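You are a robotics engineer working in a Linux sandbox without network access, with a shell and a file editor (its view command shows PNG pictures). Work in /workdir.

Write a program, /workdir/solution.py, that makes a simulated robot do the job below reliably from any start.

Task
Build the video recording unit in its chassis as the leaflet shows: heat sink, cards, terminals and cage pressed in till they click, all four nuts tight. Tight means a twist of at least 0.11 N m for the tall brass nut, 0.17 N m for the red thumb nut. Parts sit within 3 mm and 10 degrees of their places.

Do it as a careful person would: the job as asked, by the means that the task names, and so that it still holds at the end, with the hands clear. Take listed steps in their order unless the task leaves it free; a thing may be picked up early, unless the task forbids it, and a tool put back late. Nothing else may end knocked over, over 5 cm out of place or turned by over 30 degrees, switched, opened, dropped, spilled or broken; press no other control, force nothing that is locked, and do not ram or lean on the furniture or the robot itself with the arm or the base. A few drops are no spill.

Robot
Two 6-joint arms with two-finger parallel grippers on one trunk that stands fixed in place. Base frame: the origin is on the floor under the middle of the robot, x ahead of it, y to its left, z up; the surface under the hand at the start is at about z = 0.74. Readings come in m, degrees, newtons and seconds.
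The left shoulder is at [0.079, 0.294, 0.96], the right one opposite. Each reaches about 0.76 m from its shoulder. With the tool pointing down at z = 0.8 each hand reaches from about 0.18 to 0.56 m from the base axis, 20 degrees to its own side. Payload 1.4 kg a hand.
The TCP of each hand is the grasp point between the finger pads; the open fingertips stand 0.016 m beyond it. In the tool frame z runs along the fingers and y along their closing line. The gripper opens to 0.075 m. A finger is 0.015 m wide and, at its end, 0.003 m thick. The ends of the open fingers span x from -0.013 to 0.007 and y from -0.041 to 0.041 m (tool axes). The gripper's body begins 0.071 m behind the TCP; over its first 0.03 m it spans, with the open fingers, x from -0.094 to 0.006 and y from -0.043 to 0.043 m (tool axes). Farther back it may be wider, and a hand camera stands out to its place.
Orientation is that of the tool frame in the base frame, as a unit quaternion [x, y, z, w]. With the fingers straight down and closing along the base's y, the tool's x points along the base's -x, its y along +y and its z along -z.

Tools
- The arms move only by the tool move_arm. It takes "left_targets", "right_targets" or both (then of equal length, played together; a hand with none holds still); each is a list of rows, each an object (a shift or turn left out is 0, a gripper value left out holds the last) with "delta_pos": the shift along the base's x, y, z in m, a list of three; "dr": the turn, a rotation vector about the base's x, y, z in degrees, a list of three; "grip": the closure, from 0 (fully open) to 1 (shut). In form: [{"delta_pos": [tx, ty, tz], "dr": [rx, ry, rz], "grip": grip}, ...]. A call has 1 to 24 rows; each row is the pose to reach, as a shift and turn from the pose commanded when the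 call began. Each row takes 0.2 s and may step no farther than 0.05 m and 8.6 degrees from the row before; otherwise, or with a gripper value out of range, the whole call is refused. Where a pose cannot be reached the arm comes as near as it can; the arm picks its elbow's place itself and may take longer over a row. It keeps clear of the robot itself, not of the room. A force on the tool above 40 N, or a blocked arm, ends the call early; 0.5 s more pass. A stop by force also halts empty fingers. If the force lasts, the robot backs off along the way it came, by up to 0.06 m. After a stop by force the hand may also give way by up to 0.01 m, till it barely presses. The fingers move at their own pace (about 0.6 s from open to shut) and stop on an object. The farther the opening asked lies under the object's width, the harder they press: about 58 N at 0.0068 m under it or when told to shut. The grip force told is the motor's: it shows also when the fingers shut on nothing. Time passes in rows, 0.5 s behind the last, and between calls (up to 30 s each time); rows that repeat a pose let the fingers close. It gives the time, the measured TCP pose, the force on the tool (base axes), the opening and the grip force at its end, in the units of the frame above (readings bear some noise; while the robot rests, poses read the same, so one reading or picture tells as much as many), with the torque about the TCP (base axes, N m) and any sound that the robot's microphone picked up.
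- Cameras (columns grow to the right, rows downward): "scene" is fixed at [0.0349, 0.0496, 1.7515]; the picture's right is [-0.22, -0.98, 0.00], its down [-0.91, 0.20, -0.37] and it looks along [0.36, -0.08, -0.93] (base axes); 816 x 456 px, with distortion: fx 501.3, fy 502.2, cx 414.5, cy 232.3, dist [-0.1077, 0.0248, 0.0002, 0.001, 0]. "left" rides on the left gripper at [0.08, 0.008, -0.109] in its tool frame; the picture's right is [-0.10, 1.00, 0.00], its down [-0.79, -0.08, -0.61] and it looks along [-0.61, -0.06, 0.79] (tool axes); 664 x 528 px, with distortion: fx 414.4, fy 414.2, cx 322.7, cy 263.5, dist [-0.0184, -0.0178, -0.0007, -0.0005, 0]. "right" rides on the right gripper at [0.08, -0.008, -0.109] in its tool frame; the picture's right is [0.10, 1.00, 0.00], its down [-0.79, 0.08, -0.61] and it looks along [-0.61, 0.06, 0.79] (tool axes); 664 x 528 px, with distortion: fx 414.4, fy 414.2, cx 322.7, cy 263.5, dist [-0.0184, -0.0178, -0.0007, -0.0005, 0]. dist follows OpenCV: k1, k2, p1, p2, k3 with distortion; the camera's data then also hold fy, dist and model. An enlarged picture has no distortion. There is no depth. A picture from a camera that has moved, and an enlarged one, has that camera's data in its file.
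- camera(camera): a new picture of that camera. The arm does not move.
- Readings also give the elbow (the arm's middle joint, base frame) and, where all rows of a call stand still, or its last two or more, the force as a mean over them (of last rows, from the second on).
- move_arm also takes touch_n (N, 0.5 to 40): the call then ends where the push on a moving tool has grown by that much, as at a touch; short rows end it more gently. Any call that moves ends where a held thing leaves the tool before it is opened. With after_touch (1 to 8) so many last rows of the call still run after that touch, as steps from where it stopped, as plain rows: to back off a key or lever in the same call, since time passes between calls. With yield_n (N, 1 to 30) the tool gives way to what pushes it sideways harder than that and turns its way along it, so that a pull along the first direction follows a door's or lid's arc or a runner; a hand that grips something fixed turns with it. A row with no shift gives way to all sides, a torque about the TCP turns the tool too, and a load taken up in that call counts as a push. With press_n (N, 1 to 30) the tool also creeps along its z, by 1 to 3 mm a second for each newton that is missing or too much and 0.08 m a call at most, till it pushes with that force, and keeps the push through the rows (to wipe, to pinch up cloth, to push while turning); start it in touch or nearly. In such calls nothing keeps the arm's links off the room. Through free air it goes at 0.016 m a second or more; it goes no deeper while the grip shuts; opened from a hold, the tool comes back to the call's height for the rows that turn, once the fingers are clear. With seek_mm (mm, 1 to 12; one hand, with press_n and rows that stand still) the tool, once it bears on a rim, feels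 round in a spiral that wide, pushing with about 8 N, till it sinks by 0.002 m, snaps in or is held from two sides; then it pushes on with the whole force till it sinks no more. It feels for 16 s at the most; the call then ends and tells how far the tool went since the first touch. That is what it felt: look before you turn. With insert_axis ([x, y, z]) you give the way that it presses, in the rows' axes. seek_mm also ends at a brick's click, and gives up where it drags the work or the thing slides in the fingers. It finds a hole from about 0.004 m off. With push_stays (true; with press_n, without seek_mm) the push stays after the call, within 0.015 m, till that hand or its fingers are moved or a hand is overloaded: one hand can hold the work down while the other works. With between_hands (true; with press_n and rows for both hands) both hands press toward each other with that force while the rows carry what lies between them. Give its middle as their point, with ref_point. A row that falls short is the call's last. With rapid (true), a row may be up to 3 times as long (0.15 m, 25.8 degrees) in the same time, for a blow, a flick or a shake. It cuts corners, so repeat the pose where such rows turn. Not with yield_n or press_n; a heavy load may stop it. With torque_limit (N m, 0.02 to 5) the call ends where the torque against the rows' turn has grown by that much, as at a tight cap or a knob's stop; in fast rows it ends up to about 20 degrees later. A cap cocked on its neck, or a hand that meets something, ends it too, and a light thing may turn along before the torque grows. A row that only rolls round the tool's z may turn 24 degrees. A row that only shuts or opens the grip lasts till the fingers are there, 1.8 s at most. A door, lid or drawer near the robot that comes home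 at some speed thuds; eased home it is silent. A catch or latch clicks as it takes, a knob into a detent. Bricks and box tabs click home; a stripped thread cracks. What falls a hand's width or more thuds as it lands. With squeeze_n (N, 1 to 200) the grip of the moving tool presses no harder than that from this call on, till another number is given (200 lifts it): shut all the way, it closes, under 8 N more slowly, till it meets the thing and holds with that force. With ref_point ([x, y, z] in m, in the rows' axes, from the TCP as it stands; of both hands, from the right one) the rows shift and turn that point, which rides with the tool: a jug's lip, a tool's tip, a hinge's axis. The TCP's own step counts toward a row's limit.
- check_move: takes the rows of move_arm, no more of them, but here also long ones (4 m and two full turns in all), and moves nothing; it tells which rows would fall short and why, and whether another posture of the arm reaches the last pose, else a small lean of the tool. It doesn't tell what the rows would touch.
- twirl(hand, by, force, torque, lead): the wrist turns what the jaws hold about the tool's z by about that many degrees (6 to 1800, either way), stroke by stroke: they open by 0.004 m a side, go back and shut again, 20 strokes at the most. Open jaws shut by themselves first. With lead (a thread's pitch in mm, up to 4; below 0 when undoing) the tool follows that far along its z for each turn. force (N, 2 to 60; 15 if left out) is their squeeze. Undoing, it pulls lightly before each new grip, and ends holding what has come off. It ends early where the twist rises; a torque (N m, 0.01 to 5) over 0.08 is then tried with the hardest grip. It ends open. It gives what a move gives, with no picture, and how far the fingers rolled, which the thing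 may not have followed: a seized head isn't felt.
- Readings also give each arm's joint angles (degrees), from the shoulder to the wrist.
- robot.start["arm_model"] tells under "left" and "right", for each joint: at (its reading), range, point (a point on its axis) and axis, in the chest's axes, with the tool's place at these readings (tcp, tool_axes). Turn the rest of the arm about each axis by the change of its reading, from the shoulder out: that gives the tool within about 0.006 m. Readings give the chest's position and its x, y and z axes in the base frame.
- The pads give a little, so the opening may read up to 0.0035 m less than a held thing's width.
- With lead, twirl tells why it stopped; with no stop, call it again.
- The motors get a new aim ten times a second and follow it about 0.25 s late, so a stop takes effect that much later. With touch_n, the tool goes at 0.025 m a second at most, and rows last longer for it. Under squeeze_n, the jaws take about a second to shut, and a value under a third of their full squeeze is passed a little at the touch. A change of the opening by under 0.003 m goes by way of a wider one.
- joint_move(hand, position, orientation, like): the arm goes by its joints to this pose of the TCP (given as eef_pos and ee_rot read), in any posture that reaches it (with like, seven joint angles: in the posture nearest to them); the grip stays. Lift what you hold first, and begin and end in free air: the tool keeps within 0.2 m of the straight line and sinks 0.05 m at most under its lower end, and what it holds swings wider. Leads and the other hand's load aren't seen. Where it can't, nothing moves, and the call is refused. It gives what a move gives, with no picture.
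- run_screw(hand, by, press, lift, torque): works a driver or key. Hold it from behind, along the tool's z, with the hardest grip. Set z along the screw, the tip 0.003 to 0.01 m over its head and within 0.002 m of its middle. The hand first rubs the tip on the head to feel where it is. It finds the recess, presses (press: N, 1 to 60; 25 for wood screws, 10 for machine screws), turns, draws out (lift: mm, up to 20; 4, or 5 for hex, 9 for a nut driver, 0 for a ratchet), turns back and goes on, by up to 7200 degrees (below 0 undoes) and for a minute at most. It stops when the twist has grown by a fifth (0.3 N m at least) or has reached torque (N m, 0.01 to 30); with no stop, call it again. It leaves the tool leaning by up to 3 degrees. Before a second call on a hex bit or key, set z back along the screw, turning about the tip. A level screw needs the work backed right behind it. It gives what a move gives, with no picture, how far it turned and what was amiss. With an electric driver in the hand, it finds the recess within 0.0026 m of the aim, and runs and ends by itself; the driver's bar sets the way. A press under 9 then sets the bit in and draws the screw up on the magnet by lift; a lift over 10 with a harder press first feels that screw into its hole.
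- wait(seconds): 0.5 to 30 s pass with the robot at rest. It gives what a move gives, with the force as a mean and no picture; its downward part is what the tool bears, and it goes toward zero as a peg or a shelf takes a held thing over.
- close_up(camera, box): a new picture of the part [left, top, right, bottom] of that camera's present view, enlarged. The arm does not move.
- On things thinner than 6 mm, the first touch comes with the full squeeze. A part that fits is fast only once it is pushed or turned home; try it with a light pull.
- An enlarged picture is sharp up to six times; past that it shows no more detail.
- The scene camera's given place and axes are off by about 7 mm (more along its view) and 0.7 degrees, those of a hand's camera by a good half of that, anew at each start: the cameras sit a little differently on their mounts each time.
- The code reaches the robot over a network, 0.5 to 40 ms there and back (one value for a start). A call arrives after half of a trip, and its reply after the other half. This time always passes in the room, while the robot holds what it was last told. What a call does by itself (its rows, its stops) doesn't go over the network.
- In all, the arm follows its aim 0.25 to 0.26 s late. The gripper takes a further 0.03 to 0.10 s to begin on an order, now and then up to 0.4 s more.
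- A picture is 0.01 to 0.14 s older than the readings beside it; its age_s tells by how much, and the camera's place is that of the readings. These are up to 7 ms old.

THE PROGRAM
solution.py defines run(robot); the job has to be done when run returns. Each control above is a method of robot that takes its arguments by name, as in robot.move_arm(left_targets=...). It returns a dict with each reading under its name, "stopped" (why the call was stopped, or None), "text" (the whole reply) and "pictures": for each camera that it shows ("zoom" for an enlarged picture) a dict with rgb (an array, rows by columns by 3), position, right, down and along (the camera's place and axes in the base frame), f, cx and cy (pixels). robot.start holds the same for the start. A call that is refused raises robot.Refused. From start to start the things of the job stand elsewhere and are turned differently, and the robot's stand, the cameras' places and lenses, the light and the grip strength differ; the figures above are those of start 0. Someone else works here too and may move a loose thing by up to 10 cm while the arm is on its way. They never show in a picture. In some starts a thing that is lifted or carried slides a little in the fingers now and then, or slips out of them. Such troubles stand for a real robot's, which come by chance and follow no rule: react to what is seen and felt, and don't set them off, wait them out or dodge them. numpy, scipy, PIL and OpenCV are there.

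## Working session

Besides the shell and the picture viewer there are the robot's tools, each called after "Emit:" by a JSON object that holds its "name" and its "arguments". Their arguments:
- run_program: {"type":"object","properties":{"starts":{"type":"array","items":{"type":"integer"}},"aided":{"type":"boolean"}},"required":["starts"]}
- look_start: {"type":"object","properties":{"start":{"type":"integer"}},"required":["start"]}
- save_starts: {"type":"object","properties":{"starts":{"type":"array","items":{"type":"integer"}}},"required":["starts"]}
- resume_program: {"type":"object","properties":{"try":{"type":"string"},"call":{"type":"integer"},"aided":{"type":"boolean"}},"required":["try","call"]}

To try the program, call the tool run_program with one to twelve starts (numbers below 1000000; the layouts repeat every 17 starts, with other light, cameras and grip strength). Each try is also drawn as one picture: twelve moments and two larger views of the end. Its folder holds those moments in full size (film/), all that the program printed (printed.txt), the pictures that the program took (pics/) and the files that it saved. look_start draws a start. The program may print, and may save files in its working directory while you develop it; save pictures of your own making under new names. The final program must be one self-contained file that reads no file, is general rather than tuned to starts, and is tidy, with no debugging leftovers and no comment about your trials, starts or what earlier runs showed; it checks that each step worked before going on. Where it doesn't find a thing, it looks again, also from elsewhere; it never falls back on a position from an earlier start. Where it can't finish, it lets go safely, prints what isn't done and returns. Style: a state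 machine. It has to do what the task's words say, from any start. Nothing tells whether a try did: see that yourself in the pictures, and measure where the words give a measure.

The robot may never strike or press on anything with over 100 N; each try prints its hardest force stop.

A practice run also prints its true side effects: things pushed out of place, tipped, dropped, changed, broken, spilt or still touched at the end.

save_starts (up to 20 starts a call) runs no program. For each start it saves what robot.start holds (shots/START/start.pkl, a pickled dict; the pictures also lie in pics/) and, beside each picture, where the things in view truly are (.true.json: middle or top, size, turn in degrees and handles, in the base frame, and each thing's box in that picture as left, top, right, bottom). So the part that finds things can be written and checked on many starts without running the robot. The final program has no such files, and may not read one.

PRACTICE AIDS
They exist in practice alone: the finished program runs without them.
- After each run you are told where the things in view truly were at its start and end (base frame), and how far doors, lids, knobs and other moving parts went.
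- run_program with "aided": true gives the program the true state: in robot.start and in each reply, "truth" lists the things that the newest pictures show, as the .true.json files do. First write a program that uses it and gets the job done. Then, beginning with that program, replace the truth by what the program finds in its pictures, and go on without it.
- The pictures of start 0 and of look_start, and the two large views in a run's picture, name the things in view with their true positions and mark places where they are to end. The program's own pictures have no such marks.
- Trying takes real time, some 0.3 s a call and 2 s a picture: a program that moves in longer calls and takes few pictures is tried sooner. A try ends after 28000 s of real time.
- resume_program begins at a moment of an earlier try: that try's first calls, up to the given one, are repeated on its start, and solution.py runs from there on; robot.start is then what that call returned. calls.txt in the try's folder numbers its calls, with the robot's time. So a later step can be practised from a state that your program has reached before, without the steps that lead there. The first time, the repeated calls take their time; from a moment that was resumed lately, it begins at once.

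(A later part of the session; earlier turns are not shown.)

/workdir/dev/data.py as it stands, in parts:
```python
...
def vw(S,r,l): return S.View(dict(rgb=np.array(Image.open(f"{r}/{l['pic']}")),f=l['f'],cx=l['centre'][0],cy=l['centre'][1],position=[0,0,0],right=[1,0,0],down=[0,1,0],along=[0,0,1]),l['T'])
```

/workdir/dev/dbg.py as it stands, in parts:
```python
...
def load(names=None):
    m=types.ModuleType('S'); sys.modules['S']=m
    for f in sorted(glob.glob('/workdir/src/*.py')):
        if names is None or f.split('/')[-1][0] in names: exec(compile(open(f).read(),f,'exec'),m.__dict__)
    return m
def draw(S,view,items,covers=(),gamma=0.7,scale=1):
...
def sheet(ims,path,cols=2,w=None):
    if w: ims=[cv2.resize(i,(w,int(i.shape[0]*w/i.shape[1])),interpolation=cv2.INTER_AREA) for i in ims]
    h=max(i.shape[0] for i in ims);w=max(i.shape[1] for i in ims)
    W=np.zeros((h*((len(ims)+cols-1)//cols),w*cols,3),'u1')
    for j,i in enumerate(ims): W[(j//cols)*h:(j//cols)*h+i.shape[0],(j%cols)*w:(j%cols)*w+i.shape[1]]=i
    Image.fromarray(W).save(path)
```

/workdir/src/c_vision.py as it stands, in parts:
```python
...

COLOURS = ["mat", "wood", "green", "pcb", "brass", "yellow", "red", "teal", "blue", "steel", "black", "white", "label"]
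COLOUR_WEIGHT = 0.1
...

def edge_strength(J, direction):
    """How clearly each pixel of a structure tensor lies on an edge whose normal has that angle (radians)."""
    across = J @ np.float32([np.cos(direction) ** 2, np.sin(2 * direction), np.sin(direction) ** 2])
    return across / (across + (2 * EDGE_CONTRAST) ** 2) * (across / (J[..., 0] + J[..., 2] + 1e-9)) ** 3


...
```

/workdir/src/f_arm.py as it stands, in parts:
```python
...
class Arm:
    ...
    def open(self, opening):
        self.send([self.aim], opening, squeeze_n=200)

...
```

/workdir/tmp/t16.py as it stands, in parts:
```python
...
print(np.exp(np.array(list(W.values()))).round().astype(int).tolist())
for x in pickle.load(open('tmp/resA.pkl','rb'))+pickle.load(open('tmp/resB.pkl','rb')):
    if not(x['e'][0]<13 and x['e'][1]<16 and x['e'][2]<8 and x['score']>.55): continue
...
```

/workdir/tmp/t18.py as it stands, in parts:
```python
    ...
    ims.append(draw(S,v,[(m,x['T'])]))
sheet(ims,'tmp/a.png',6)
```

```bash
cd /workdir; cat src/f_arm.py src/g_motion.py src/h_sight.py
```

```text
# --------------------------------------------------------------------------------------------------------- arm

STIFFNESS = np.radians([80.0, 80, 80, 10, 10, 10]) * 1000
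FRICTION = np.array([0.2, 0.4, 0.35, 0.3, 0.3, 0.3])
ROW_SHIFT, ROW_TURN, ROWS = 47.0, 8.2, 24

# What is learnt of an arm: joint offsets, how three joints bend, the kit's shift and turn, the tool's shift and turn.
ERROR_SPREAD = np.array([1, 2, 2, 3, 3, 3, 1, 1, 1, 15, 15, 8, 0.6, 0.6, 1, 0.7, 0.7, 0.7, 0.3, 0.3, 0.3])
KIT_NEAR = np.array([535.0, 0.0, 750.0])
UNEXPLAINED = np.diag(np.r_[0.7, 0.7, 0.7, 0.18, 0.18, 0.18] ** 2)


def difference(A, B):
    """The shift of the origin and the turn that lead from pose B to pose A."""
    return np.r_[A[:3, 3] - B[:3, 3], spin_of(A[:3, :3] @ B[:3, :3].T)]


class Calibration:
    """Where the tool truly is in the world for given joint readings, learnt from sightings of the kit."""

    def __init__(self, side, kit):
        self.side, self.sightings = side, []
        self.guess = np.r_[np.zeros(9), kit[:3, 3] - KIT_NEAR, spin_of(kit), np.zeros(6)]
        self.errors, self.spread = self.guess, np.diag(ERROR_SPREAD ** 2)

    @staticmethod
    def frames(errors):
        return pose(KIT_NEAR + errors[9:12], spin(errors[12:15])), pose(errors[15:18], spin(errors[18:21]))

    @staticmethod
    def bend(q, errors):
        lever = np.sin(np.radians(np.cumsum(q[..., 1:4], -1)))
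        extra = np.zeros(np.shape(q)) + errors[:6]
        extra[..., 1:4] += errors[6:9] * (lever - (0.5, 0.9, 0.3))
        return extra

    def tool(self, q, errors=None):
        errors = self.errors if errors is None else errors
        kit, tip = self.frames(errors)
        return inv(kit) @ chain(self.side, q + self.bend(q, errors))[0] @ tip

    def readings(self, T):
        """The joint readings at which the tool is at these world poses."""
        kit, tip = self.frames(self.errors)
        true = joints(self.side, kit @ T @ inv(tip))
        q = true - self.bend(true - self.errors[:6], self.errors)
        q[..., 2] = np.where(true[..., 2] < JOINT_LOW[2] - 4, np.minimum(true[..., 2], q[..., 2]), q[..., 2])
        return q

    def rates(self, q):
        here = self.tool(q)
        return np.array([difference(self.tool(q, self.errors + d), here) for d in 0.1 * np.eye(len(self.errors))]).T / 0.1

    def doubt(self, q):
        """The covariance of the tool's pose."""
        J = self.rates(q)
        return J @ self.spread @ J.T + UNEXPLAINED

    def learn(self, q, T, info):
        weight = np.linalg.inv(4 * np.linalg.inv(info + trust(100, 30)) + UNEXPLAINED)
        self.sightings = self.sightings[:12] + self.sightings[12:][-50:] + [[q, T, weight, None]]
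        young = len(self.sightings) < 6
        for _ in range(4 if young else 1):
            H = np.diag(ERROR_SPREAD ** -2)
            b = H @ (self.guess - self.errors)
            for sighting in self.sightings:
                q, T, weight, J = sighting
                if young or J is None:
                    J = sighting[3] = self.rates(q)
                miss = difference(T, self.tool(q))
                if not young:
                    weight = weight / (1 + miss @ weight @ miss / 60)
                H, b = H + J.T @ weight @ J, b + J.T @ weight @ miss
            self.spread = np.linalg.inv(H)
            self.errors = self.errors + self.spread @ b


class Arm:
    """One arm. aim is the pose last commanded and read the pose last read, both in the base frame."""

    def __init__(self, robot, side, kit):
        self.robot, self.side = robot, side
        self.calibration = Calibration(side, kit)
        self.local = HERE
        self.note(robot.start)
        self.aim, self.astray, self.sag = self.read, 0, np.zeros(6)
        self.told_mount = inv(self.read) @ View(robot.start["pictures"][side]).told
        self.mount = self.told_mount
        self.opening, self.load, self.heard = WIDEST, None, ""

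    def note(self, reply):
        def value(name):
            return np.asarray(reply[f"{self.side}_{name}"], float)

        self.read = pose(1000 * value("eef_pos"), Rotation.from_quat(value("ee_rot")).as_matrix())
        self.q, self.width = joints(self.side, self.read), 1000 * float(value("width"))

    @property
    def T(self):
        """The tool's pose in the world."""
        return self.local @ self.calibration.tool(self.q)

    def readings(self, T):
        return self.calibration.readings(inv(self.local) @ T)

    def reach(self, poses):
        """The degrees of leeway at these world poses; negative where the arm cannot go."""
        return leeway(self.readings(poses))

    def shell(self):
        """The hand with what it holds."""
        hand = hand_shell(self.side, self.width)
        if self.load is None:
            return hand
        return np.vstack([hand, shell_of(apply(self.load.T, self.load.model.skin), 0)])

    def cover(self):
        """What hides things from the hand's camera."""
        T = self.T
        return [(hand_cover(round(self.width * 2) / 2), T)] + ([(self.load.model, T @ self.load.T)] if self.load else [])

    def send(self, aims, opening=None, **options):
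        """Plays the aims as rows. Tells whether they all ran."""
        if opening is not None:
            self.opening = float(np.clip(opening, 0, WIDEST))
        for k in range(0, len(aims), ROWS):
            steps = [difference(T, self.aim) for T in aims[k:k + ROWS]]
            rows = [{"delta_pos": (s[:3] / 1000).tolist(), "dr": s[3:].tolist(), "grip": 1 - self.opening / WIDEST}
                    for s in steps]
            reply = self.robot.move_arm(**{self.side + "_targets": rows}, **options)
            self.note(reply)
            self.heard += reply["text"]
            self.aim = aims[k:k + ROWS][-1]
            if reply["stopped"] or "out of reach" in reply["text"]:
                self.aim, self.astray = self.read, 1
                return False
        return True

    def follow(self, legs, pace=1.0, rest=0, **options):
        """Moves the aim straight in joint space through the postures of each leg, easing in and out of the legs."""
        aims, start = [], joints(self.side, self.aim)
        for leg in legs:
            corners = np.vstack([start, leg])
            fine = np.vstack([corners[:1]] + [np.linspace(a, b, 7)[1:] for a, b in zip(corners, corners[1:])])
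            poses = [chain(self.side, q)[0] for q in fine]
            run = np.cumsum([0] + [max(d / ROW_SHIFT, a / ROW_TURN, 1e-6) for d, a in map(gap, poses, poses[1:])])
            size = run[-1] * 1.03 / pace
            count = int(np.ceil(size + min(size, 2) / 2))
            speeds = np.minimum(np.minimum(np.arange(count), np.arange(count)[::-1]) / 2 + 0.5, 1)
            marks = run[-1] * np.cumsum(speeds) / speeds.sum()
            aims += [chain(self.side, q)[0] for q in np.array([np.interp(marks, run, column) for column in fine.T]).T]
            start = corners[-1]
        return self.send(aims + aims[-1:] * rest, **options)

    def regain_aim(self):
        """After a stop the commanded pose is not told; at rest in free air it is the pose read, but for friction."""
        if 0 < self.astray < 6:
            self.aim = blend(self.aim, chain(self.side, self.q + self.sag)[0], 1 / self.astray)
            self.astray += 1

    def posture(self, T, force=(0, 0, 0), point=None, twist=(0, 0, 0)):
        """The joint aims that hold the tool at T while it pushes with a force (N) at a point and twists (N mm)."""
        q = self.readings(T)
        where = None if point is None else apply(chain(self.side, q)[0] @ inv(T), point)
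        J = jacobian(self.side, q, where)
        return q + self.sag + (np.degrees(J[:3]).T @ force + J[3:].T @ twist) / STIFFNESS

    def settle(self, T, within=(1.0, 1.0, 1.0), tries=4, pace=0.5, point=(0, 0, 0)):
        """Brings a point of the tool to where the pose T has it, in free air, overcoming the joints' friction."""
        q = self.readings(T)
        for attempt in range(tries):
            miss = q - self.q
            if (np.abs(apply(T, point) - apply(self.T, point)) < within).all() and gap(T, self.T)[1] < 1.2:
                return True
            if attempt:
                self.sag = self.sag + 0.3 * np.clip(miss, -3, 3)
            if not self.follow([[q + self.sag + 0.7 * FRICTION * np.tanh(miss / 0.1)]], pace):
                return False
        return bool((np.abs(apply(T, point) - apply(self.T, point)) < within).all())

    def open(self, opening):
        self.send([self.aim], opening, squeeze_n=200)

    def close(self, force):
        self.send([self.aim], 0, squeeze_n=force)

    def picture(self, points=None, least=110):
        """A picture of the hand's camera, enlarged to these world points if any are given."""
        if points is None:
            view = View(self.robot.camera(camera=self.side)["pictures"][self.side])
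        else:
            q = apply(inv(self.T @ self.mount), points)
            pixels = HAND_CENTRE + HAND_FOCUS * q[:, :2] / np.maximum(q[:, 2:], 1)
            half = HAND_SIZE / 2 * np.clip((np.ptp(pixels, axis=0) / HAND_SIZE).max(), least / HAND_SIZE[0], 1)
            middle = np.clip((pixels.min(0) + pixels.max(0)) / 2, half, HAND_SIZE - half)
            corners = np.r_[middle - half, middle + half].round().astype(int).tolist()
            view = View(self.robot.close_up(camera=self.side, box=corners)["pictures"]["zoom"])
        view.T = self.T @ self.mount
        return view

# ------------------------------------------------------------------------------------------------------ motion

PARK = np.array([45.0, -5, 95, 75, 0, 0])
TRANSIT_ROOM, LEEWAY = 11.0, 2.5


class Trouble(Exception):
    """A step did not go as planned."""


def raised(side, q, height):
    """The posture that holds the tool so much higher, or as near to that as the joints allow."""
    if height <= 0:
        return q
    q = joints(side, shifted(chain(side, q)[0], height * Z))
    q = q + max(JOINT_LOW[2] + LEEWAY - q[2], 0) * np.array([0, -0.5, 1, -0.5, 0, 0])
    return np.clip(q, JOINT_LOW + LEEWAY, JOINT_HIGH - LEEWAY)


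def passage(arm, relief, shell, a, b):
    """The least room that the hand has on the straight way between two postures."""
    count = int(np.abs((b - a) * (1, 1, 0.7, 0.5, 0.4, 0.3)).sum() / 1.6) + 2
    poses = np.array([arm.local @ arm.calibration.tool(q) for q in np.linspace(a, b, count)])
    return relief.room(poses, shell).min()


def route(arm, relief, goal):
    """Postures that lead to the goal: up, across and down, as low as there is room."""
    shell, ends = arm.shell(), (arm.q, goal)
    poses = np.array([arm.local @ arm.calibration.tool(q) for q in ends])
    tight = np.minimum(relief.room(poses, shell), 2) - 2.5
    inner = [np.r_[q[0] * share + PARK[0] * SIDES[arm.side] * (1 - share), PARK[1:4], q[4:] * share]
             for share in (1, 0.6) for q in [(arm.q + goal) / 2]]
    for middle, level in itertools.product([None] + inner, (-np.inf, 60, 90, 125, 160, 200, 250)):
        up, down = ([raised(arm.side, q, h) for h in np.linspace(0, lift, 2 + int(lift // 70))] if lift > 0 else [q]
                    for q, lift in zip(ends, np.maximum(level - poses[:, 2, 3], 0)))
        across = [up[-1], down[-1]] if middle is None else [up[-1], middle, down[-1]]
        legs = [(across, TRANSIT_ROOM), (up, tight[0]), (down, tight[1])]
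        if all(passage(arm, relief, shell, a, b) >= least for leg, least in legs for a, b in zip(leg, leg[1:])):
            return [leg for leg in (up[1:], across[1:], down[-2::-1]) if leg]
    raise Trouble("no free way for the arm")


def travel(arm, relief, goal):
    """Takes the arm to a posture or a world pose."""
    goal = goal if goal.ndim == 1 else arm.readings(goal)
    if np.abs(goal - arm.q).max() > 0.8 and not arm.follow([np.array(leg) + arm.sag for leg in route(arm, relief, goal)]):
        raise Trouble("the arm was stopped on its way")


def vantages(arm, targets, distances, rng, slant=45):
    """Tool poses that the arm can take and from which its camera sees a target just past the fingertips."""
    count = len(targets)
    sight = arm.mount[:3, :3] @ unit([0, -0.22, 1])
    facing = np.degrees(np.arctan2(*(targets[:, :2] + KIT_NEAR[:2] - SHOULDER[:2] * (1, SIDES[arm.side])).T[::-1]))
    R = (Rotation.from_rotvec(np.outer(facing + rng.uniform(-120, 120, count), Z), degrees=True)
         * Rotation.from_rotvec(np.outer(angle(sight, Z) - rng.uniform(0, slant, count), Y), degrees=True)
         * Rotation.from_matrix(DOWN)
         * Rotation.from_rotvec(np.outer(rng.uniform(-50, 50, count), sight), degrees=True)).as_matrix()
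    poses = np.tile(HERE, (count, 1, 1))
    poses[:, :3, :3] = R
    poses[:, :3, 3] = targets - R @ arm.mount[:3, 3] - rng.uniform(*distances, (count, 1)) * (R @ sight)
    return poses[arm.reach(poses) > 2 * LEEWAY]


@functools.lru_cache(16)
def open_sky(side, width):
    """Which directions (every fourth pixel) the hand leaves free for its camera, with a margin."""
    eye = at(80, 8 * SIDES[side], -109)
    R = spin(5.7 * SIDES[side] * Z) @ spin(-37.6 * Y) @ spin(90 * Z)
    pixels = np.stack(np.meshgrid(*(np.arange(2, n, 4) for n in HAND_SIZE)), -1)
    rays = np.dstack([(pixels - HAND_CENTRE) / HAND_FOCUS, np.ones(pixels.shape[:2])]) @ R.T
    return ~hand_cover(width).hides(eye, eye + 300 * rays.reshape(-1, 3), 3.0).reshape(pixels.shape[:2])


def in_picture(arm, poses, points):
    """For each tool pose and each point: whether the hand's camera sees it past the fingers."""
    camera = poses @ arm.told_mount
    q = (points - camera[:, None, :3, 3]) @ camera[:, :3, :3]
    pixels = HAND_CENTRE + HAND_FOCUS * q[..., :2] / np.maximum(q[..., 2:], 1)
    inside = ((pixels > 20) & (pixels < HAND_SIZE - 20)).all(-1)
    u, v = np.moveaxis(np.clip(pixels, 0, HAND_SIZE - 1).astype(int) // 4, -1, 0)
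    return inside & open_sky(arm.side, round(arm.width))[v, u]

# ------------------------------------------------------------------------------------------- sightings of the kit

FINGER_BOX = [175, 150, 495, 404]
KIT_FOUND = 0.42


def find_kit(view):
    """The pose of the mat with the chassis in a picture of the scene camera (base frame)."""
    grid = [pose(KIT_NEAR + (x, y, 0), spin(a * Z)) for x in range(-120, 121, 60) for y in range(-150, 151, 60)
            for a in (-4, 0, 4)]
    starts = [pose(view.on_level(view.pixels(T[:3, 3]), KIT_NEAR[2]), T[:3, :3])
              for _, T in slide(KIT, view, grid, 36, 4, most=500)[:5]]
    return max((fit(KIT, [view], T, trust((20, 20, 8), (0.7, 0.7, 4)), (5, 3, 2)) for T in starts), key=lambda f: f.score)


def measure_mount(arm):
    """Learns how the hand's camera truly sits, from the outline of the fingers at two openings."""
    eye, found = arm.told_mount[:3, 3], None
    for opening in (22, WIDEST):
        arm.open(opening)
        view = View(arm.robot.close_up(camera=arm.side, box=FINGER_BOX)["pictures"]["zoom"], arm.told_mount)
        model = finger_outlines(arm.width)
        model.middle = np.zeros(3)
        if found is None:
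            starts = slide(model, view, [pose(d * arm.told_mount[:3, 2]) for d in range(-12, 13, 3)], 14, 0.6)[:4]
            found = max((fit(model, [view], T, trust(5, 0.4), (1.5, 1, 0.6, 0.4, 0.25), about=eye, anchor=HERE)
                         for _, T in starts), key=lambda f: f.score)
        else:
            found = fit(model, [view], found.T, found.info, (1, 0.6, 0.4, 0.25), about=apply(found.T, eye))
    arm.mount = inv(found.T) @ arm.told_mount
    return found.score


def register(arm, view, covers, model=KIT):
    """Corrects a view's pose and the arm's calibration by the fixed things in the picture. Gives the fit's score."""
    arm.local = HERE
    T = arm.T
    view.T = T @ arm.mount
    eye, sight, covers = view.T[:3, 3], view.T[:3, 2], [*arm.cover(), *covers]
    doubt = arm.calibration.doubt(arm.q)
    prior = np.linalg.inv(6 * doubt)
    turn = np.sqrt(np.trace(doubt[3:, 3:]) / 3)
    shift = np.hypot(np.sqrt(np.trace(doubt[:3, :3]) / 3), 4 * turn)
    best = fit(model, [view], HERE, prior, (1.6, 1, 0.6, 0.4), covers, T[:3, 3], most=300) if shift < 3 else Fit(HERE)
    if best.score < KIT_FOUND + 0.08 and shift > 1.8:
        turns, depths = (step * np.arange(-n, n + 1) for step, n in ((2.5, min(int(1.8 * turn), 6)), (18, int(shift > 7))))
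        poses = [shifted(turned(HERE, a * sight, eye), d * sight) for a in turns for d in depths]
        for _, start in slide(model, view, poses, min(5 * shift, 85), 3, covers, 200)[:4]:
            found = fit(model, [view], start, prior, (4, 2.5, 1.5, 1, 0.6, 0.4), covers, T[:3, 3], HERE, 300)
            best = max(best, found, key=lambda f: f.score)
            if best.score > KIT_FOUND + 0.15:
                break
    true = inv(best.T) @ T
    miss = difference(true, T)
    if best.score < KIT_FOUND or best.count < (300 if shift > 5 else 60) or miss @ np.linalg.solve(doubt, miss) > 60:
        return 0.0
    arm.calibration.learn(arm.q, true, best.info - prior)
    modelled = arm.calibration.tool(arm.q)
    seen = best.info - prior
    rest = np.linalg.solve(seen + np.linalg.inv(UNEXPLAINED), seen @ difference(true, modelled))
    arm.local = shifted(turned(HERE, rest[3:], modelled[:3, 3]), rest[:3])
    view.T = arm.T @ arm.mount
    return best.score


def chassis_vantage(arm, relief, earlier, rng):
    """A tool pose from which the camera sees much of the kit, with a posture unlike the earlier ones."""
    targets = rng.uniform((-70, -40, 0), (0, 70, 0), (900, 3))
    poses = vantages(arm, targets, (240, 360), rng, 48)[:150]
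    poses = poses[relief.room(poses, arm.shell()) > TRANSIT_ROOM]
    q = arm.readings(poses)
    novelty = np.min([np.linalg.norm(q - other, axis=1) for other in earlier] + [np.full(len(q), 45)], 0)
    return poses[np.argmax(in_picture(arm, poses, KIT.edges()[0][::15]).mean(1) * novelty)]
```

```bash
cd /workdir; cat src/i_search.py dev/collect.py dev/data.py dev/dbg.py; cat solution.py; cat tmp/t15.py
```

```text
# ---------------------------------------------------------------------------------------------- finding the parts

CELLS, SHIFTS, FINE, SPINS = 10, 8, 4, 24
HALF_TURN = [np.eye(3), spin(180 * Z)]
SYMMETRIES = {"heat sink": HALF_TURN, "power card": HALF_TURN, "memory card": HALF_TURN, "filter": HALF_TURN,
              "terminal": HALF_TURN, "cage": HALF_TURN, "disk": HALF_TURN, "coin cell": HALF_TURN,
              "fan": [R @ spin(a * X) for R in HALF_TURN for a in (0, 90, 180, 270)]}
ROUND = {"brass nut": Z, "red nut": Z, "coin cell": Y}
ALWAYS_UPRIGHT = ("board", "lid")


def facing(direction):
    """A rotation whose z axis is the given direction."""
    return spin(swing(Z, direction))


def sight_lines(kind):
    """Directions from which a part looks different (its own frame)."""
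    if kind in ROUND:
        return [spin(a * X) @ Z for a in range(0, 181, 12)]
    k = np.arange(170) + 0.5
    z = 1 - 2 * k / len(k)
    lines = np.c_[np.sqrt(1 - z * z)[:, None] * np.c_[np.cos(2.39996 * k), np.sin(2.39996 * k)], z]
    merit = np.array([lines @ R.T @ (0.3, 0.5, 0.8) for R in SYMMETRIES.get(kind, HALF_TURN[:1])])
    return lines[(merit[0] > merit.max(0) - 0.12) & ((z > 0.2) | (kind not in ALWAYS_UPRIGHT))]


@functools.lru_cache(3)
def templates(kind):
    """Rotations of a part relative to a camera, and for each the edges and colours that it shows, cell by cell."""
    model, side = MODELS[kind], 2 * CELLS + 3
    cell, distance = model.radius / CELLS, max(280, 4 * model.radius)
    grid = np.array([(u, v, 0) for u in np.arange(-CELLS, CELLS, 0.7) for v in np.arange(-CELLS, CELLS, 0.7)])
    rotations, blocks = [], []
    turns = np.array([spin(a * Z) for a in np.arange(SPINS) * 360 / SPINS])
    for line in sight_lines(kind):
        R, eye = facing(-line), model.middle + distance * line
        p, t = model.outline(eye)
        keep = ~model.hides(eye, p)
        p, t = (p[keep] - model.middle) @ R, t[keep] @ R
        names = model.colours_seen(eye, model.middle + cell * grid @ R.T)
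        places = np.vstack([p * distance / (distance + p[:, 2:]) / cell, grid[names != ""]])
        weights = np.r_[np.hypot(t[:, 0], t[:, 1]) * model.step / cell, np.full(len(places) - len(p), 0.49)]
        normals = np.arctan2(t[:, 0], -t[:, 1]) / np.pi + 2 * np.arange(SPINS)[:, None] / SPINS
        planes = np.c_[np.round(normals * DIRECTIONS).astype(int) % DIRECTIONS,
                       np.tile([DIRECTIONS + COLOURS.index(n) for n in names[names != ""]], (SPINS, 1))]
        u, v = np.clip(np.round(places @ turns[:, :2].transpose(0, 2, 1)).astype(int) + CELLS + 1, 0, side - 1).T
        rows = np.broadcast_to(np.arange(SPINS)[:, None], planes.shape)
        block_ = sparse.csr_matrix((np.tile(weights, SPINS).astype(np.float32),
                                    (rows.ravel(), ((planes * side + v.T) * side + u.T).ravel())),
                                   (SPINS, (DIRECTIONS + len(COLOURS)) * side * side))
        block_.data = np.minimum(block_.data, np.where(block_.indices < DIRECTIONS * side * side, 1, 2)).astype(np.float32)
        blocks.append(block_)
        rotations.append(turns @ R.T)
    return np.vstack(rotations), sparse.vstack(blocks).tocsr()


def hidden(view, pixels, covers, depth):
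    """Which pixels are outside the picture or show one of the covers nearer than depth."""
    eye, ends = view.T[:3, 3], view.T[:3, 3] + depth * view.rays(pixels)
    result = ~view.inside(pixels, 0)
    for model, T in covers:
        result |= model.hides(apply(inv(T), eye), apply(inv(T), ends), model.halo)
    return result


def rough_poses(kind, view, place, covers, white, count):
    """The poses near a place that best explain the edges and colours there, whichever way up."""
    model, eye = MODELS[kind], view.T[:3, 3]
    cell, distance, side = model.radius / CELLS, np.linalg.norm(place - eye), 2 * (CELLS + SHIFTS) + 3
    R = view.T[:3, :3] @ facing(view.T[:3, :3].T @ (place - eye))
    patch_ = view.redrawn(R, FINE * distance / cell, FINE * side)
    J = patch_.tensor(0)
    planes = [edge_strength(J, k * np.pi / DIRECTIONS) for k in range(DIRECTIONS)]
    planes = [cv2.dilate(p, np.ones((5, 5))) for p in planes]
    planes = np.dstack([p - 0.15 - 0.5 * cv2.blur(p, (31, 31)) for p in planes] + [COLOUR_WEIGHT * colour_odds(patch_.rgb, white)])
    planes = planes.reshape(side, FINE, side, FINE, -1).mean((1, 3))
    centres = FINE * np.stack(np.meshgrid(np.arange(side), np.arange(side)), -1).reshape(-1, 2) + (FINE - 1) / 2
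    pixels = view.pixels(eye + 100 * patch_.rays(centres))
    planes[hidden(view, pixels, covers, (place - eye) @ view.T[:3, 2]).reshape(side, side)] = 0
    windows = np.lib.stride_tricks.sliding_window_view(planes.transpose(2, 0, 1), (2 * SHIFTS + 1,) * 2, (1, 2))
    rotations, matrix = templates(kind)
    scores = matrix @ windows.reshape(-1, (2 * SHIFTS + 1) ** 2).astype(np.float32)
    rotations, best = R @ rotations, scores.max(1)
    lean = np.degrees(np.arccos(np.clip(np.abs(rotations[:, 2]).max(1), 0, 1)))
    merit = best - 0.004 * best.max() * np.maximum(lean - 8, 0)
    if kind in ALWAYS_UPRIGHT:
        merit[rotations[:, 2, 2] < 0.85] = -np.inf
    poses = []
    while len(poses) < count and np.isfinite(merit.max()):
        k = merit.argmax()
        dv, du = np.divmod(scores[k].argmax(), 2 * SHIFTS + 1)
        middle = place + cell * R @ (du - SHIFTS, dv - SHIFTS, 0)
        poses.append(pose(middle - rotations[k] @ model.middle, rotations[k]))
        merit[likeness(kind, rotations, rotations[k]) < 22] = -np.inf
    return poses


def likeness(kind, rotations, R):
    """The angle between each of a stack of rotations and R, apart from turns that leave the part the same."""
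    twins = np.array([R @ S for S in SYMMETRIES.get(kind, HALF_TURN[:1])])
    if kind in ROUND:
        cosines = (rotations @ ROUND[kind]) @ (twins @ ROUND[kind]).T
    else:
        cosines = (np.einsum("...ij,kij->...k", rotations, twins) - 1) / 2
    return np.degrees(np.arccos(np.clip(cosines.max(-1), -1, 1)))


def lowered(model, T, way):
    """The pose moved along a direction till the part touches the mat or the table."""
    for _ in range(3):
        points = apply(T, model.skin)
        T = shifted(T, -way / way[2] * np.percentile(points[:, 2] - ground(points), 1))
    return T


def levelled(kind, T):
    """The nearest pose in which the part lies square, and the angle to it."""
    model, up = MODELS[kind], T[2, :3]
    ups = [sign * axis for axis in np.eye(3) for sign in (1, -1)]
    if kind in ROUND:
        ups = [ROUND[kind], -ROUND[kind], unit(up - (up @ ROUND[kind]) * ROUND[kind] + 1e-9 * X)]
    turn = swing(T[:3, :3] @ max(ups, key=lambda axis: axis @ up), Z)
    return turned(T, turn, apply(T, model.middle)), np.linalg.norm(turn)


def colour_match(model, T, view, covers, white):
    """The mean odds of the model's colours where it shows, and the area that shows (in squared radii)."""
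    eye, middle = view.T[:3, 3], apply(T, model.middle)
    steps = np.linspace(-1, 1, 41) * model.radius
    points = middle + np.stack(np.meshgrid(steps, steps, [0]), -1).reshape(-1, 3) @ facing(middle - eye).T
    names = model.colours_seen(apply(inv(T), eye), apply(inv(T), points))
    pixels = view.pixels(points[names != ""])
    shown = ~hidden(view, pixels, covers, (middle - eye) @ view.T[:3, 2])
    if shown.sum() < 10:
        return 0.0, 0.0
    u, v = np.round(pixels[shown]).astype(int).T
    odds = colour_odds(view.smooth()[v, u][None], white)[0]
    return float(odds[np.arange(len(u)), [COLOURS.index(n) for n in names[names != ""][shown]]].mean()), len(u) / 400


def refined(kind, view, T, covers, white, blurs):
    """Fits a part that lies loose, square on the ground if the picture allows that."""
    model, eye = MODELS[kind], view.T[:3, 3]
    T = lowered(model, T, apply(T, model.middle) - eye)
    found = fit(model, [view], T, trust((10, 10, 3), 15), blurs, covers, most=250)
    square, lean = levelled(kind, found.T)
    if lean < 9:
        square = lowered(model, square, apply(square, model.middle) - eye)
        if gap(square, found.T, model.middle)[0] < 7:
            square = fit(model, [view], square, trust((5, 5, 0.5), (0.4, 0.4, 10)), blurs[-3:], covers, most=250)
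            found = square if square.score > found.score - 0.035 else found
    found.colour, area = colour_match(model, found.T, view, covers, white)
    length = found.count * model.step / model.radius * max(len(model.edges()[0]) / 750, 1)
    found.merit = CELLS * (found.score - 0.3) * length + COLOUR_WEIGHT * CELLS ** 2 * found.colour * area
    return found


def recognise(kind, view, place, covers, white):
    """The best fit of a part near a place."""
    cell = MODELS[kind].radius / CELLS
    blurs = tuple(np.geomspace(cell, max(0.22, cell / 14), 5))
    return max((refined(kind, view, T, covers, white, blurs) for T in rough_poses(kind, view, place, covers, white, 7)),
               key=lambda found: found.merit)
from dbg import *
import time,os
S=load('abcdefgh');globals().update({k:v for k,v in S.__dict__.items() if not k.startswith('_')})
FOG=Model([box((-330,140),(-380,430),(0,92),'fog')])
class Spy:
    def __init__(s,r): s.r=r;s.start=r.start;s.Refused=r.Refused;s.n=0;s.last=None
    def __getattr__(s,k):
        def f(**kw):
            s.n+=1;x=getattr(s.r,k)(**kw);s.last=x
            if x.get('stopped') or 'out of reach' in x['text']: print('!!',k,x['text'][:400])
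            return x
        return f
def run(robot):
    robot=Spy(robot);log=[];rng=np.random.default_rng(0)
    tr={t['name']:t for t in robot.start['truth']}
    K=np.array(tr['dust filter']['centre'])*1000+(195,-17.85,0);K[2]=750
    view=View(robot.start['pictures']['scene'])
    kit=find_kit(view).T
    arms={s:Arm(robot,s,kit) for s in SIDES}
    fog=Relief([(FOG,HERE),(TRUNK,inv(kit))])
    def save(name,arm,v,**kw):
        f=f'p{len(log):04d}.png';Image.fromarray(v.rgb).save(f)
        log.append(dict(name=name,side=arm.side,pic=f,f=v.f,centre=v.centre,T=v.T,tool=arm.T,width=arm.width,truth=robot.last.get('truth'),K=K,**kw))
    cells=np.array([(x,y,0) for x in range(-300,136,15) for y in range(-345,406,15)],float)
    cells=cells[(bare_heights()[tuple((cells[:,:2]-GRID_LOW).astype(int).T)]<150)&((np.abs(cells[:,0])>70)|(np.abs(cells[:,1])>100))]
    todo=np.ones(len(cells),bool);zoomed=[]
    travel(arms['right'],fog,PARK*(-1,1,1,1,1,1))
    for s,g in SIDES.items():
        arm=arms[s];t0=time.time()
        print(s,'mount %.2f'%measure_mount(arm),end=' ')
        mine=g*(cells[:,1]-20)>=0
        earlier=[];out=[]
        for n in range(11):
            want=todo&mine
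            if len(earlier)<3: P=chassis_vantage(arm,fog,earlier,rng)[None]
            elif want.sum()<3: break
            else:
                P=vantages(arm,cells[rng.choice(np.flatnonzero(want),600)],(250,400),rng,48)[:200]
                P=P[fog.room(P,arm.shell())>TRANSIT_ROOM]
            if not len(P): print("left over",cells[want]);break
            eyes=(P@arm.mount)[:,:3,3];way=eyes[:,None]-cells;d=np.linalg.norm(way,axis=2)
            seen=in_picture(arm,P,cells)&(d<470)&(way[...,2]/d>.62)&(eyes[:,None,0]+kit[0,3]>170)
            gain=(seen&want).sum(1)/(1+np.abs(arm.readings(P)-arm.q).max(1)/300)
            k=gain.argmax();travel(arm,fog,P[k])
            v=arm.picture();before=arm.T;sc=register(arm,v,[])
            out.append('%.2f(%.0f)'%(sc,gap(arm.T,before)[0]))
            if sc: earlier.append(arm.q)
            ok=len(earlier)>=3 or sc>0
            save('survey',arm,v,score=sc)
            if ok: todo&=~in_picture(arm,arm.T[None],cells)[0]|~seen[k]
            for t in robot.last['truth']:
                c=np.array(t['centre'])*1000-K;r=np.linalg.norm(t['size'])*500
                if 'shirt' in t['name']: continue
                if t['name'] in('video disk','coin cell','dust filter','memory card') and int(os.getcwd().split('start')[1])%3: continue
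                pts=c+r*np.vstack([np.eye(3),-np.eye(3)])
                if ok and in_picture(arm,arm.T[None],pts)[0].mean()>.8 and not any(np.linalg.norm(c-z)<3 for z in zoomed[:None if rng.random()<.75 else 0]):
                    zoomed.append(c);save('zoom',arm,arm.picture(c+(r+12)*np.vstack([np.eye(3),-np.eye(3)])),thing=t)
        print(*out)
        travel(arm,fog,PARK*(g,1,1,1,1,1))
    log.append(dict(name='end',cal={s:(a.calibration.errors,a.mount) for s,a in arms.items()}))
    pickle.dump(log,open('log.pkl','wb'))
from dbg import *
import os
def views(S,run):
    L=pickle.load(open(f'{run}/log.pkl','rb'));out=[]
    for l in L:
        if 'pic' not in l: continue
        v=S.View(dict(rgb=np.array(Image.open(f"{run}/{l['pic']}")),f=l['f'],cx=l['centre'][0],cy=l['centre'][1],position=[0,0,0],right=[1,0,0],down=[0,1,0],along=[0,0,1]),l['T'])
        out.append((l,v))
    return out
KIND={'main board':'board','coin cell':'coin cell','cooling fan':'fan','dust filter':'filter','video disk':'disk','recorder lid':'lid','tall brass nut':'brass nut','heat sink':'heat sink','memory card':'memory card','power card':'power card','alarm terminal':'terminal','disk cage':'cage','red thumb nut':'red nut'}
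RUNS=[r for r in sorted(glob.glob('/workdir/runs/01[01]_start*')) if os.path.exists(r+'/log.pkl')]
def verdict(S,kind,T,t,K):
    m=S.MODELS[kind];c=np.array(t['centre'])*1000-K
    d=S.apply(T,m.middle)-c;tilt=S.angle(T[:3,2],S.Z)
    dt=abs(tilt-t['tilt'])
    if kind=='fan': dt=min(abs(S.angle(T[:3,:3]@a,S.Z)-t['tilt']) for a in (S.Y,-S.Y,S.Z,-S.Z))
    if kind=='coin cell': dt=0
    dy=0
    if kind not in S.ROUND and t['tilt']<30 and tilt<30:
        dy=np.degrees(np.arctan2(T[1,0],T[0,0]))-90-t['yaw'];p=180 if kind in S.SYMMETRIES else 360
        dy=abs((dy+p/2)%p-p/2)
    return np.linalg.norm(d),dt,dy
def vw(S,r,l): return S.View(dict(rgb=np.array(Image.open(f"{r}/{l['pic']}")),f=l['f'],cx=l['centre'][0],cy=l['centre'][1],position=[0,0,0],right=[1,0,0],down=[0,1,0],along=[0,0,1]),l['T'])
import numpy as np, cv2, pickle, glob, sys, types
from PIL import Image
np.empty(30_000_000,'u1')
np.set_printoptions(precision=2,suppress=True,linewidth=170)
def load(names=None):
    m=types.ModuleType('S'); sys.modules['S']=m
    for f in sorted(glob.glob('/workdir/src/*.py')):
        if names is None or f.split('/')[-1][0] in names: exec(compile(open(f).read(),f,'exec'),m.__dict__)
    return m
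def draw(S,view,items,covers=(),gamma=0.7,scale=1):
    im=np.clip((view.rgb/255)**gamma*270,0,255).astype('u1')
    if scale!=1: im=cv2.resize(im,None,fx=scale,fy=scale,interpolation=cv2.INTER_CUBIC)
    cols=[(255,0,255),(0,255,255),(255,255,0),(255,0,0),(0,0,255),(255,128,0)]
    for k,(m,T) in enumerate(items):
        p,t=S.seen_edges(m,T,view,[c for c in covers if c[0] is not m],5000)
        if not len(p): continue
        for u in (view.pixels(S.apply(T,p))+.5)*scale-.5:
            cv2.circle(im,(int(u[0]*16),int(u[1]*16)),10,cols[k%6],-1,cv2.LINE_AA,4)
    return im
def sheet(ims,path,cols=2,w=None):
    if w: ims=[cv2.resize(i,(w,int(i.shape[0]*w/i.shape[1])),interpolation=cv2.INTER_AREA) for i in ims]
    h=max(i.shape[0] for i in ims);w=max(i.shape[1] for i in ims)
    W=np.zeros((h*((len(ims)+cols-1)//cols),w*cols,3),'u1')
    for j,i in enumerate(ims): W[(j//cols)*h:(j//cols)*h+i.shape[0],(j%cols)*w:(j%cols)*w+i.shape[1]]=i
    Image.fromarray(W).save(path)
import sys; sys.path.insert(0,'/workdir/dev')
from collect import run
import sys,time,json,re; sys.path.insert(0,'/workdir/dev')
from data import *
S=load();globals().update({k:v for k,v in S.__dict__.items() if not k.startswith('_')})
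rng=np.random.default_rng(0)
items=[]
for r in RUNS:
    for l in pickle.load(open(r+'/log.pkl','rb')):
        if l['name']=='zoom' and l['thing']['name'] in KIND: items.append((KIND[l['thing']['name']],r,l))
res=[]
for kind in sys.argv[2:] or sorted(set(i[0] for i in items)):
    t0=time.time();out=[];n=0
    for k,r,l in items:
        if k!=kind: continue
        v=S.View(dict(rgb=np.array(Image.open(f"{r}/{l['pic']}")),f=l['f'],cx=l['centre'][0],cy=l['centre'][1],position=[0,0,0],right=[1,0,0],down=[0,1,0],along=[0,0,1]),l['T'])
        c=np.array(l['thing']['centre'])*1000-l['K'];cov=[(hand_cover(75),l['tool'])]
        W=pickle.load(open('tmp/white.pkl','rb'))[r,l['side']]
        f=recognise(kind,v,c+rng.normal(0,.15*MODELS[kind].radius,3)*(1,1,.3),cov,W)
        e=verdict(S,kind,f.T,l['thing'],l['K']);ok=e[0]<6 and e[1]<7 and e[2]<7;n+=1
        res.append(dict(kind=kind,run=r,l=l,T=f.T,ok=ok,score=f.score,colour=f.colour,merit=f.merit,e=e))
        if not ok: out.append('%s/%s(%.0f,%.0f,%.0f;%.2f,%.1f)'%(r.split('start')[1],l['pic'][3:5],*e,f.score,f.colour))
    g=[x for x in res if x['kind']==kind and x['ok']]
    print(kind,'%d/%d %.1fs'%(len(g),n,(time.time()-t0)/n),'score',np.percentile([x['score'] for x in g] or [0],[0,20,50]),'colour',np.percentile([x['colour'] for x in g] or [0],[0,20,50]),*out,flush=True)
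pickle.dump(res,open(f'tmp/res{sys.argv[1]}.pkl','wb'))
```

View /workdir/start0/pics/000_scene.png

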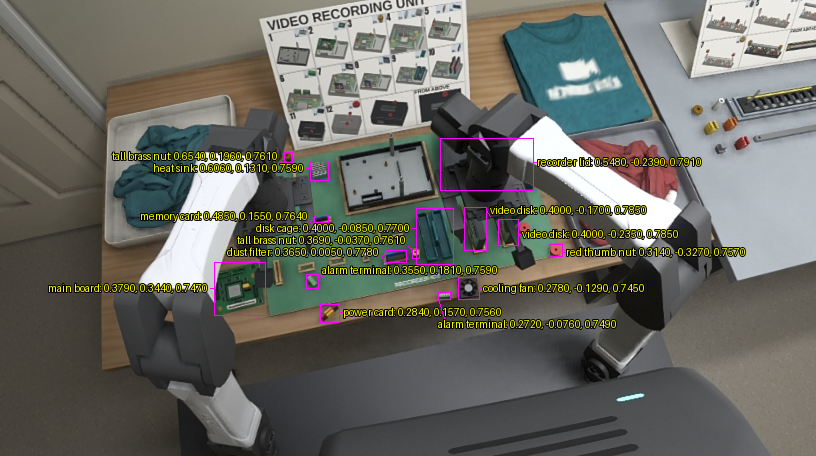

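```bash
cd /workdir; ls tmp | head -100; cat tmp/tab.py; cat tmp/fake.py; ls runs; ls runs/011_start0 | head -60
```

```text
a.png
b.png
boardT.pkl
c.png
cal14.pkl
cal6.pkl
cal9.pkl
ch.pkl
chassisT.pkl
colours.pkl
fake
fake.py
fing.pkl
fit7.pkl
kin0.py
kitP.pkl
m_board.py
m_ch.py
m_fing.py
m_fing2.py
m_lid.py
m_parts.py
oA
oB
r0.png
r8.png
rect.py
resA.pkl
resB.pkl
sheet.py
sheet0.png
sheet1.png
sheet2.png
t1.py
t10.py
t11.py
t12.py
t13.py
t14.py
t15.py
t16.py
t17.py
t18.py
t2.py
t3.py
t4.py
t5.py
t6.py
t7.py
t8.py
t9.py
tab.py
white.pkl
import json, collections
T=collections.defaultdict(list)
for i in range(17):
    seen={}
    for c in ['scene','left','right']:
        for t in json.load(open(f'shots/{i}/pics/000_{c}.true.json'))['things']:
            seen[(t['name'],tuple(t['centre']))]=t
    for (n,c),t in seen.items(): T[n].append((i,t))
for n,l in T.items():
    print(n,l[0][1]['size'], set(k for _,t in l for k in t.keys()))
    print('  '+' | '.join(f"{i}: {t['centre'][0]:.3f},{t['centre'][1]:.3f},{t['centre'][2]:.3f} y{t['yaw']:.0f} t{t['tilt']}" for i,t in l))
import sys,time,json; sys.path.insert(0,'/workdir/dev')
import collect
from collect import *
st=pickle.load(open('shots/2/start.pkl','rb'))
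st['truth']=json.load(open('shots/2/pics/000_scene.true.json'))['things']
class Fake:
    Refused=Exception
    def __init__(s): s.start=st;s.T={k:pose(1000*np.array(st[k+'_eef_pos']),Rotation.from_quat(st[k+'_ee_rot']).as_matrix()) for k in SIDES};s.w={k:.075 for k in SIDES};s.rows=0
    def rep(s):
        r=dict(text='',stopped=None,truth=st['truth'])
        for k in SIDES: r[k+'_eef_pos']=s.T[k][:3,3]/1000;r[k+'_ee_rot']=Rotation.from_matrix(s.T[k][:3,:3]).as_quat();r[k+'_width']=s.w[k]
        return r
    def move_arm(s,**kw):
        for k in SIDES:
            if k+'_targets' in kw:
                P=[s.T[k]]+[pose(s.T[k][:3,3]+1000*np.array(r['delta_pos']),spin(r['dr'])@s.T[k][:3,:3]) for r in kw[k+'_targets']]
                g=np.array(list(map(gap,P,P[1:]))).max(0);assert g[0]<50 and g[1]<8.6,g
                s.T[k]=P[-1];s.w[k]=.075*(1-kw[k+'_targets'][-1]['grip']);s.rows+=len(P)-1
        return s.rep()
    def check_move(s,**kw): return s.rep()
    def camera(s,camera): return dict(pictures={camera:st['pictures'][camera]},text='',truth=st['truth'])
    def close_up(s,camera,box): return dict(pictures={'zoom':st['pictures'][camera]},text='',truth=st['truth'])
collect.register=lambda *a:.6
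import os;os.makedirs('tmp/fake',exist_ok=True);os.chdir('tmp/fake')
f=Fake();run(f);print(f.rows)
002_start0
003_start0
004_start0
004_start3
005_start8
005_start9
006_start3
006_start8
007_start0
007_start12
007_start3
007_start8
008_start14
008_start6
008_start9
009_start2
009_start3
010_start12
010_start16
010_start3
010_start6
011_start0
011_start1
011_start10
011_start11
011_start13
011_start14
011_start2
011_start4
011_start5
011_start7
011_start8
011_start9
calls.txt
film
film.png
log.pkl
p0000.png
p0001.png
p0002.png
p0003.png
p0004.png
p0005.png
p0006.png
p0007.png
p0008.png
p0009.png
p0010.png
p0011.png
p0012.png
p0013.png
p0014.png
p0015.png
p0016.png
p0017.png
p0018.png
p0019.png
p0020.png
p0021.png
p0022.png
p0023.png
p0024.png
p0025.png
p0026.png
p0027.png
p0028.png
p0029.png
p0030.png
p0031.png
p0032.png
p0033.png
p0034.png
p0035.png
p0036.png
p0037.png
p0038.png
p0039.png
pics
printed.txt
solution.py
```

```bash
cd /workdir; python - <<'E'
s=open('src/c_vision.py').read()
a=s.index('COLOURS = [');b=s.index('def edge_strength')
new='''# Each colour is a mixture: weight, then mean and spread of red less green, blue less green and brightness.
# All are logarithms, taken relative to the mat as the same camera shows it.
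PALETTE = {
    "mat": [(1, 0, 0, -.02, .04, .03, .2)],
    "table": [(1, .56, -.03, .06, .04, .05, .22)],
    "wood": [(.25, .35, -.13, -.64, .14, .09, .44), (.75, .54, -.08, -.02, .04, .05, .32)],
    "green": [(.41, -.08, -.31, -.85, .14, .06, .34), (.59, -.03, -.21, 0, .06, .07, .24)],
    "pcb": [(.19, .08, .03, -.29, .13, .09, .45), (.81, -.31, -.2, -.54, .12, .06, .25)],
    "brass": [(.17, .76, -1.04, -.95, .07, .25, .29), (.44, .62, -.78, -.46, .04, .1, .34),
              (.07, .47, -.53, .46, .07, .11, .21), (.32, .25, -.89, -.96, .09, .19, .25)],
    "yellow": [(.79, .53, -.72, .14, .03, .2, .28), (.21, .67, -.86, -.86, .11, .18, .36)],
    "red": [(.29, .99, .21, .08, .2, .03, .24), (.26, 1.13, -.05, -.93, .24, .07, .34), (.45, 1.43, .13, -.33, .1, .05, .23)],
    "teal": [(.3, -.33, .11, -1.08, .09, .06, .29), (.39, -.57, .26, -1.24, .12, .05, .33), (.31, -.21, .26, -.22, .17, .03, .28)],
    "blue": [(1, 0, .63, -.47, .13, .14, .38)],
    "steel": [(.16, .52, -.07, -.39, .06, .08, .31), (.62, .35, .2, -.13, .04, .05, .57), (.22, .14, .03, -.34, .15, .05, .3)],
    "black": [(.4, .29, .08, -1.09, .15, .09, .48), (.6, .37, .24, -.57, .03, .04, .31)],
    "white": [(1, .34, .15, .08, .06, .06, .44)],
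    "label": [(.73, .31, .08, -.27, .1, .07, .29), (.13, .53, .13, -.55, .1, .21, .34), (.14, 1, .69, -.92, .1, .09, .23)]}
COLOURS = list(PALETTE)
TINT_LOW, TINT_STEP, TINT_BINS = np.float32([-1, -1.8, -2.2]), np.float32([0.04, 0.04, 0.25]), (75, 80, 14)
COLOUR_WEIGHT = 0.1


def shades(rgb):
    return np.log(np.asarray(rgb, np.float32) + 10)


@functools.cache
def odds_table():
    """For each tint and each colour: how much likelier the tint is for that colour than for the ground (-1 to 1)."""
    tints = TINT_LOW + TINT_STEP * (np.indices(TINT_BINS).reshape(3, -1).T + 0.5)
    chances = []
    for parts in map(np.array, PALETTE.values()):
        spread = np.hypot(parts[:, 4:], (0.03, 0.03, 0.1))
        far = (((tints[:, None] - parts[:, 1:4]) / spread) ** 2).sum(2)
        chances.append((1 + far / 6) ** -4.5 @ (parts[:, 0] / spread.prod(1)))
    chances = np.array(chances).T + 0.1
    plain = chances[:, :3] @ (0.5, 0.3, 0.1) + 0.1 * chances[:, 3:].mean(1)
    return np.tanh(0.35 * np.log(chances / plain[:, None])).astype(np.float32)


def colour_odds(rgb, white):
    x = shades(rgb) - np.float32(white)
    tints = np.stack([x[..., 0] - x[..., 1], x[..., 2] - x[..., 1], x.mean(-1)], -1)
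    bins = np.clip((tints - TINT_LOW) / TINT_STEP, 0, np.subtract(TINT_BINS, 1)).astype(np.int32)
    return odds_table()[np.ravel_multi_index(np.moveaxis(bins, -1, 0), TINT_BINS)]


'''
open('src/c_vision.py','w').write(s[:a]+new+s[b:])
E
export OMP_NUM_THREADS=1
(python tmp/t15.py A 'brass nut' 'red nut' 'power card' 'fan' 'coin cell' 'memory card' > tmp/oA 2>&1 &  python tmp/t15.py B terminal 'heat sink' cage lid board filter disk> tmp/oB 2>&1; wait); cat tmp/oA tmp/oB
```

```text
brass nut 42/46 0.5s score [0.5  0.74 0.78] colour [0.02 0.8  0.85] 13/10(3,9,0;0.88,0.7) 2/02(18,53,0;0.50,0.9) 4/20(15,117,0;0.43,0.2) 4/28(7,90,0;0.50,-0.7)
red nut 14/19 0.5s score [0.54 0.74 0.82] colour [0.43 0.85 0.87] 6/04(9,109,0;0.61,-0.6) 0/11(44,21,0;0.68,-0.7) 2/04(20,180,0;0.40,0.8) 5/03(14,24,0;0.56,-0.5) 8/03(16,24,0;0.75,-0.6)
power card 15/16 0.6s score [0.79 0.82 0.85] colour [0.6  0.69 0.74] 2/15(11,2,0;0.88,0.8)
fan 10/16 0.5s score [0.66 0.67 0.71] colour [0.58 0.72 0.81] 16/02(40,13,87;0.35,0.4) 3/07(9,13,0;0.74,0.9) 6/12(10,16,1;0.83,0.9) 13/01(7,0,1;0.74,0.8) 2/01(17,2,1;0.75,0.7) 8/10(10,25,0;0.73,0.5)
coin cell 2/2 0.4s score [0.52 0.53 0.54] colour [0.17 0.18 0.19]
memory card 3/4 0.6s score [0.48 0.57 0.7 ] colour [-0.12  0.09  0.42] 0/18(11,6,1;0.66,0.4)
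terminal 41/44 0.6s score [0.58 0.74 0.79] colour [0.4  0.73 0.8 ] 13/12(4,14,0;0.75,0.7) 2/03(18,2,1;0.80,0.8) 2/16(6,9,0;0.86,0.3)
heat sink 15/19 0.6s score [0.7  0.79 0.85] colour [0.08 0.47 0.65] 12/12(10,12,4;0.62,0.7) 0/15(1,11,4;0.60,0.3) 0/33(8,3,3;0.59,0.2) 5/16(11,53,0;0.50,0.6)
cage 9/15 0.6s score [0.79 0.81 0.84] colour [0.85 0.85 0.88] 12/03(37,54,0;0.45,0.4) 6/03(8,9,2;0.60,0.7) 0/07(7,3,2;0.63,0.8) 0/10(42,56,0;0.42,0.4) 2/17(12,1,1;0.85,0.9) 5/02(32,52,0;0.52,0.6)
lid 3/8 0.6s score [0.77 0.78 0.8 ] colour [0.83 0.84 0.86] 3/08(9,2,180;0.62,0.8) 10/26(19,9,3;0.50,0.7) 2/10(16,10,174;0.44,0.8) 7/28(21,14,178;0.64,0.6) 8/28(1,0,180;0.82,0.8)
board 14/14 0.9s score [0.71 0.78 0.79] colour [0.26 0.69 0.78]
filter 0/5 0.7s score [0. 0. 0.] colour [0. 0. 0.] 16/03(68,94,0;0.56,-0.3) 0/02(8,180,0;0.49,-0.7) 0/13(4,108,0;0.81,0.7) 0/25(7,85,0;0.50,-0.1) 0/32(6,4,1;0.71,0.7)
disk 0/4 0.5s score [0. 0. 0.] colour [0. 0. 0.] 16/04(14,9,2;0.81,0.5) 16/05(9,21,5;0.66,0.6) 0/03(9,62,0;0.75,0.4) 0/04(10,22,6;0.65,0.6)
```

```bash
cd /workdir; cat > tmp/t19.py <<'E'
import sys; sys.path.insert(0,'/workdir/dev')
from data import *
S=load()
R=pickle.load(open('tmp/resA.pkl','rb'))+pickle.load(open('tmp/resB.pkl','rb'))
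ims=[]
for x in R:
    if x['ok'] or x['kind'] in('disk','filter','memory card'): continue
    v=vw(S,x['run'],x['l']);im=draw(S,v,[(S.MODELS[x['kind']],x['T'])])
    cv2.putText(im,'%s %s/%s %.0f,%.0f,%.0f'%(x['kind'],x['run'].split('start')[1],x['l']['pic'][3:5],*x['e']),(5,40),0,1.2,(255,255,255),3)
    ims.append(im)
sheet(ims,'tmp/a.png',7,270)
E
rm -f tmp/a.png; OMP_NUM_THREADS=1 python tmp/t19.py
```

```text
(no output)
```

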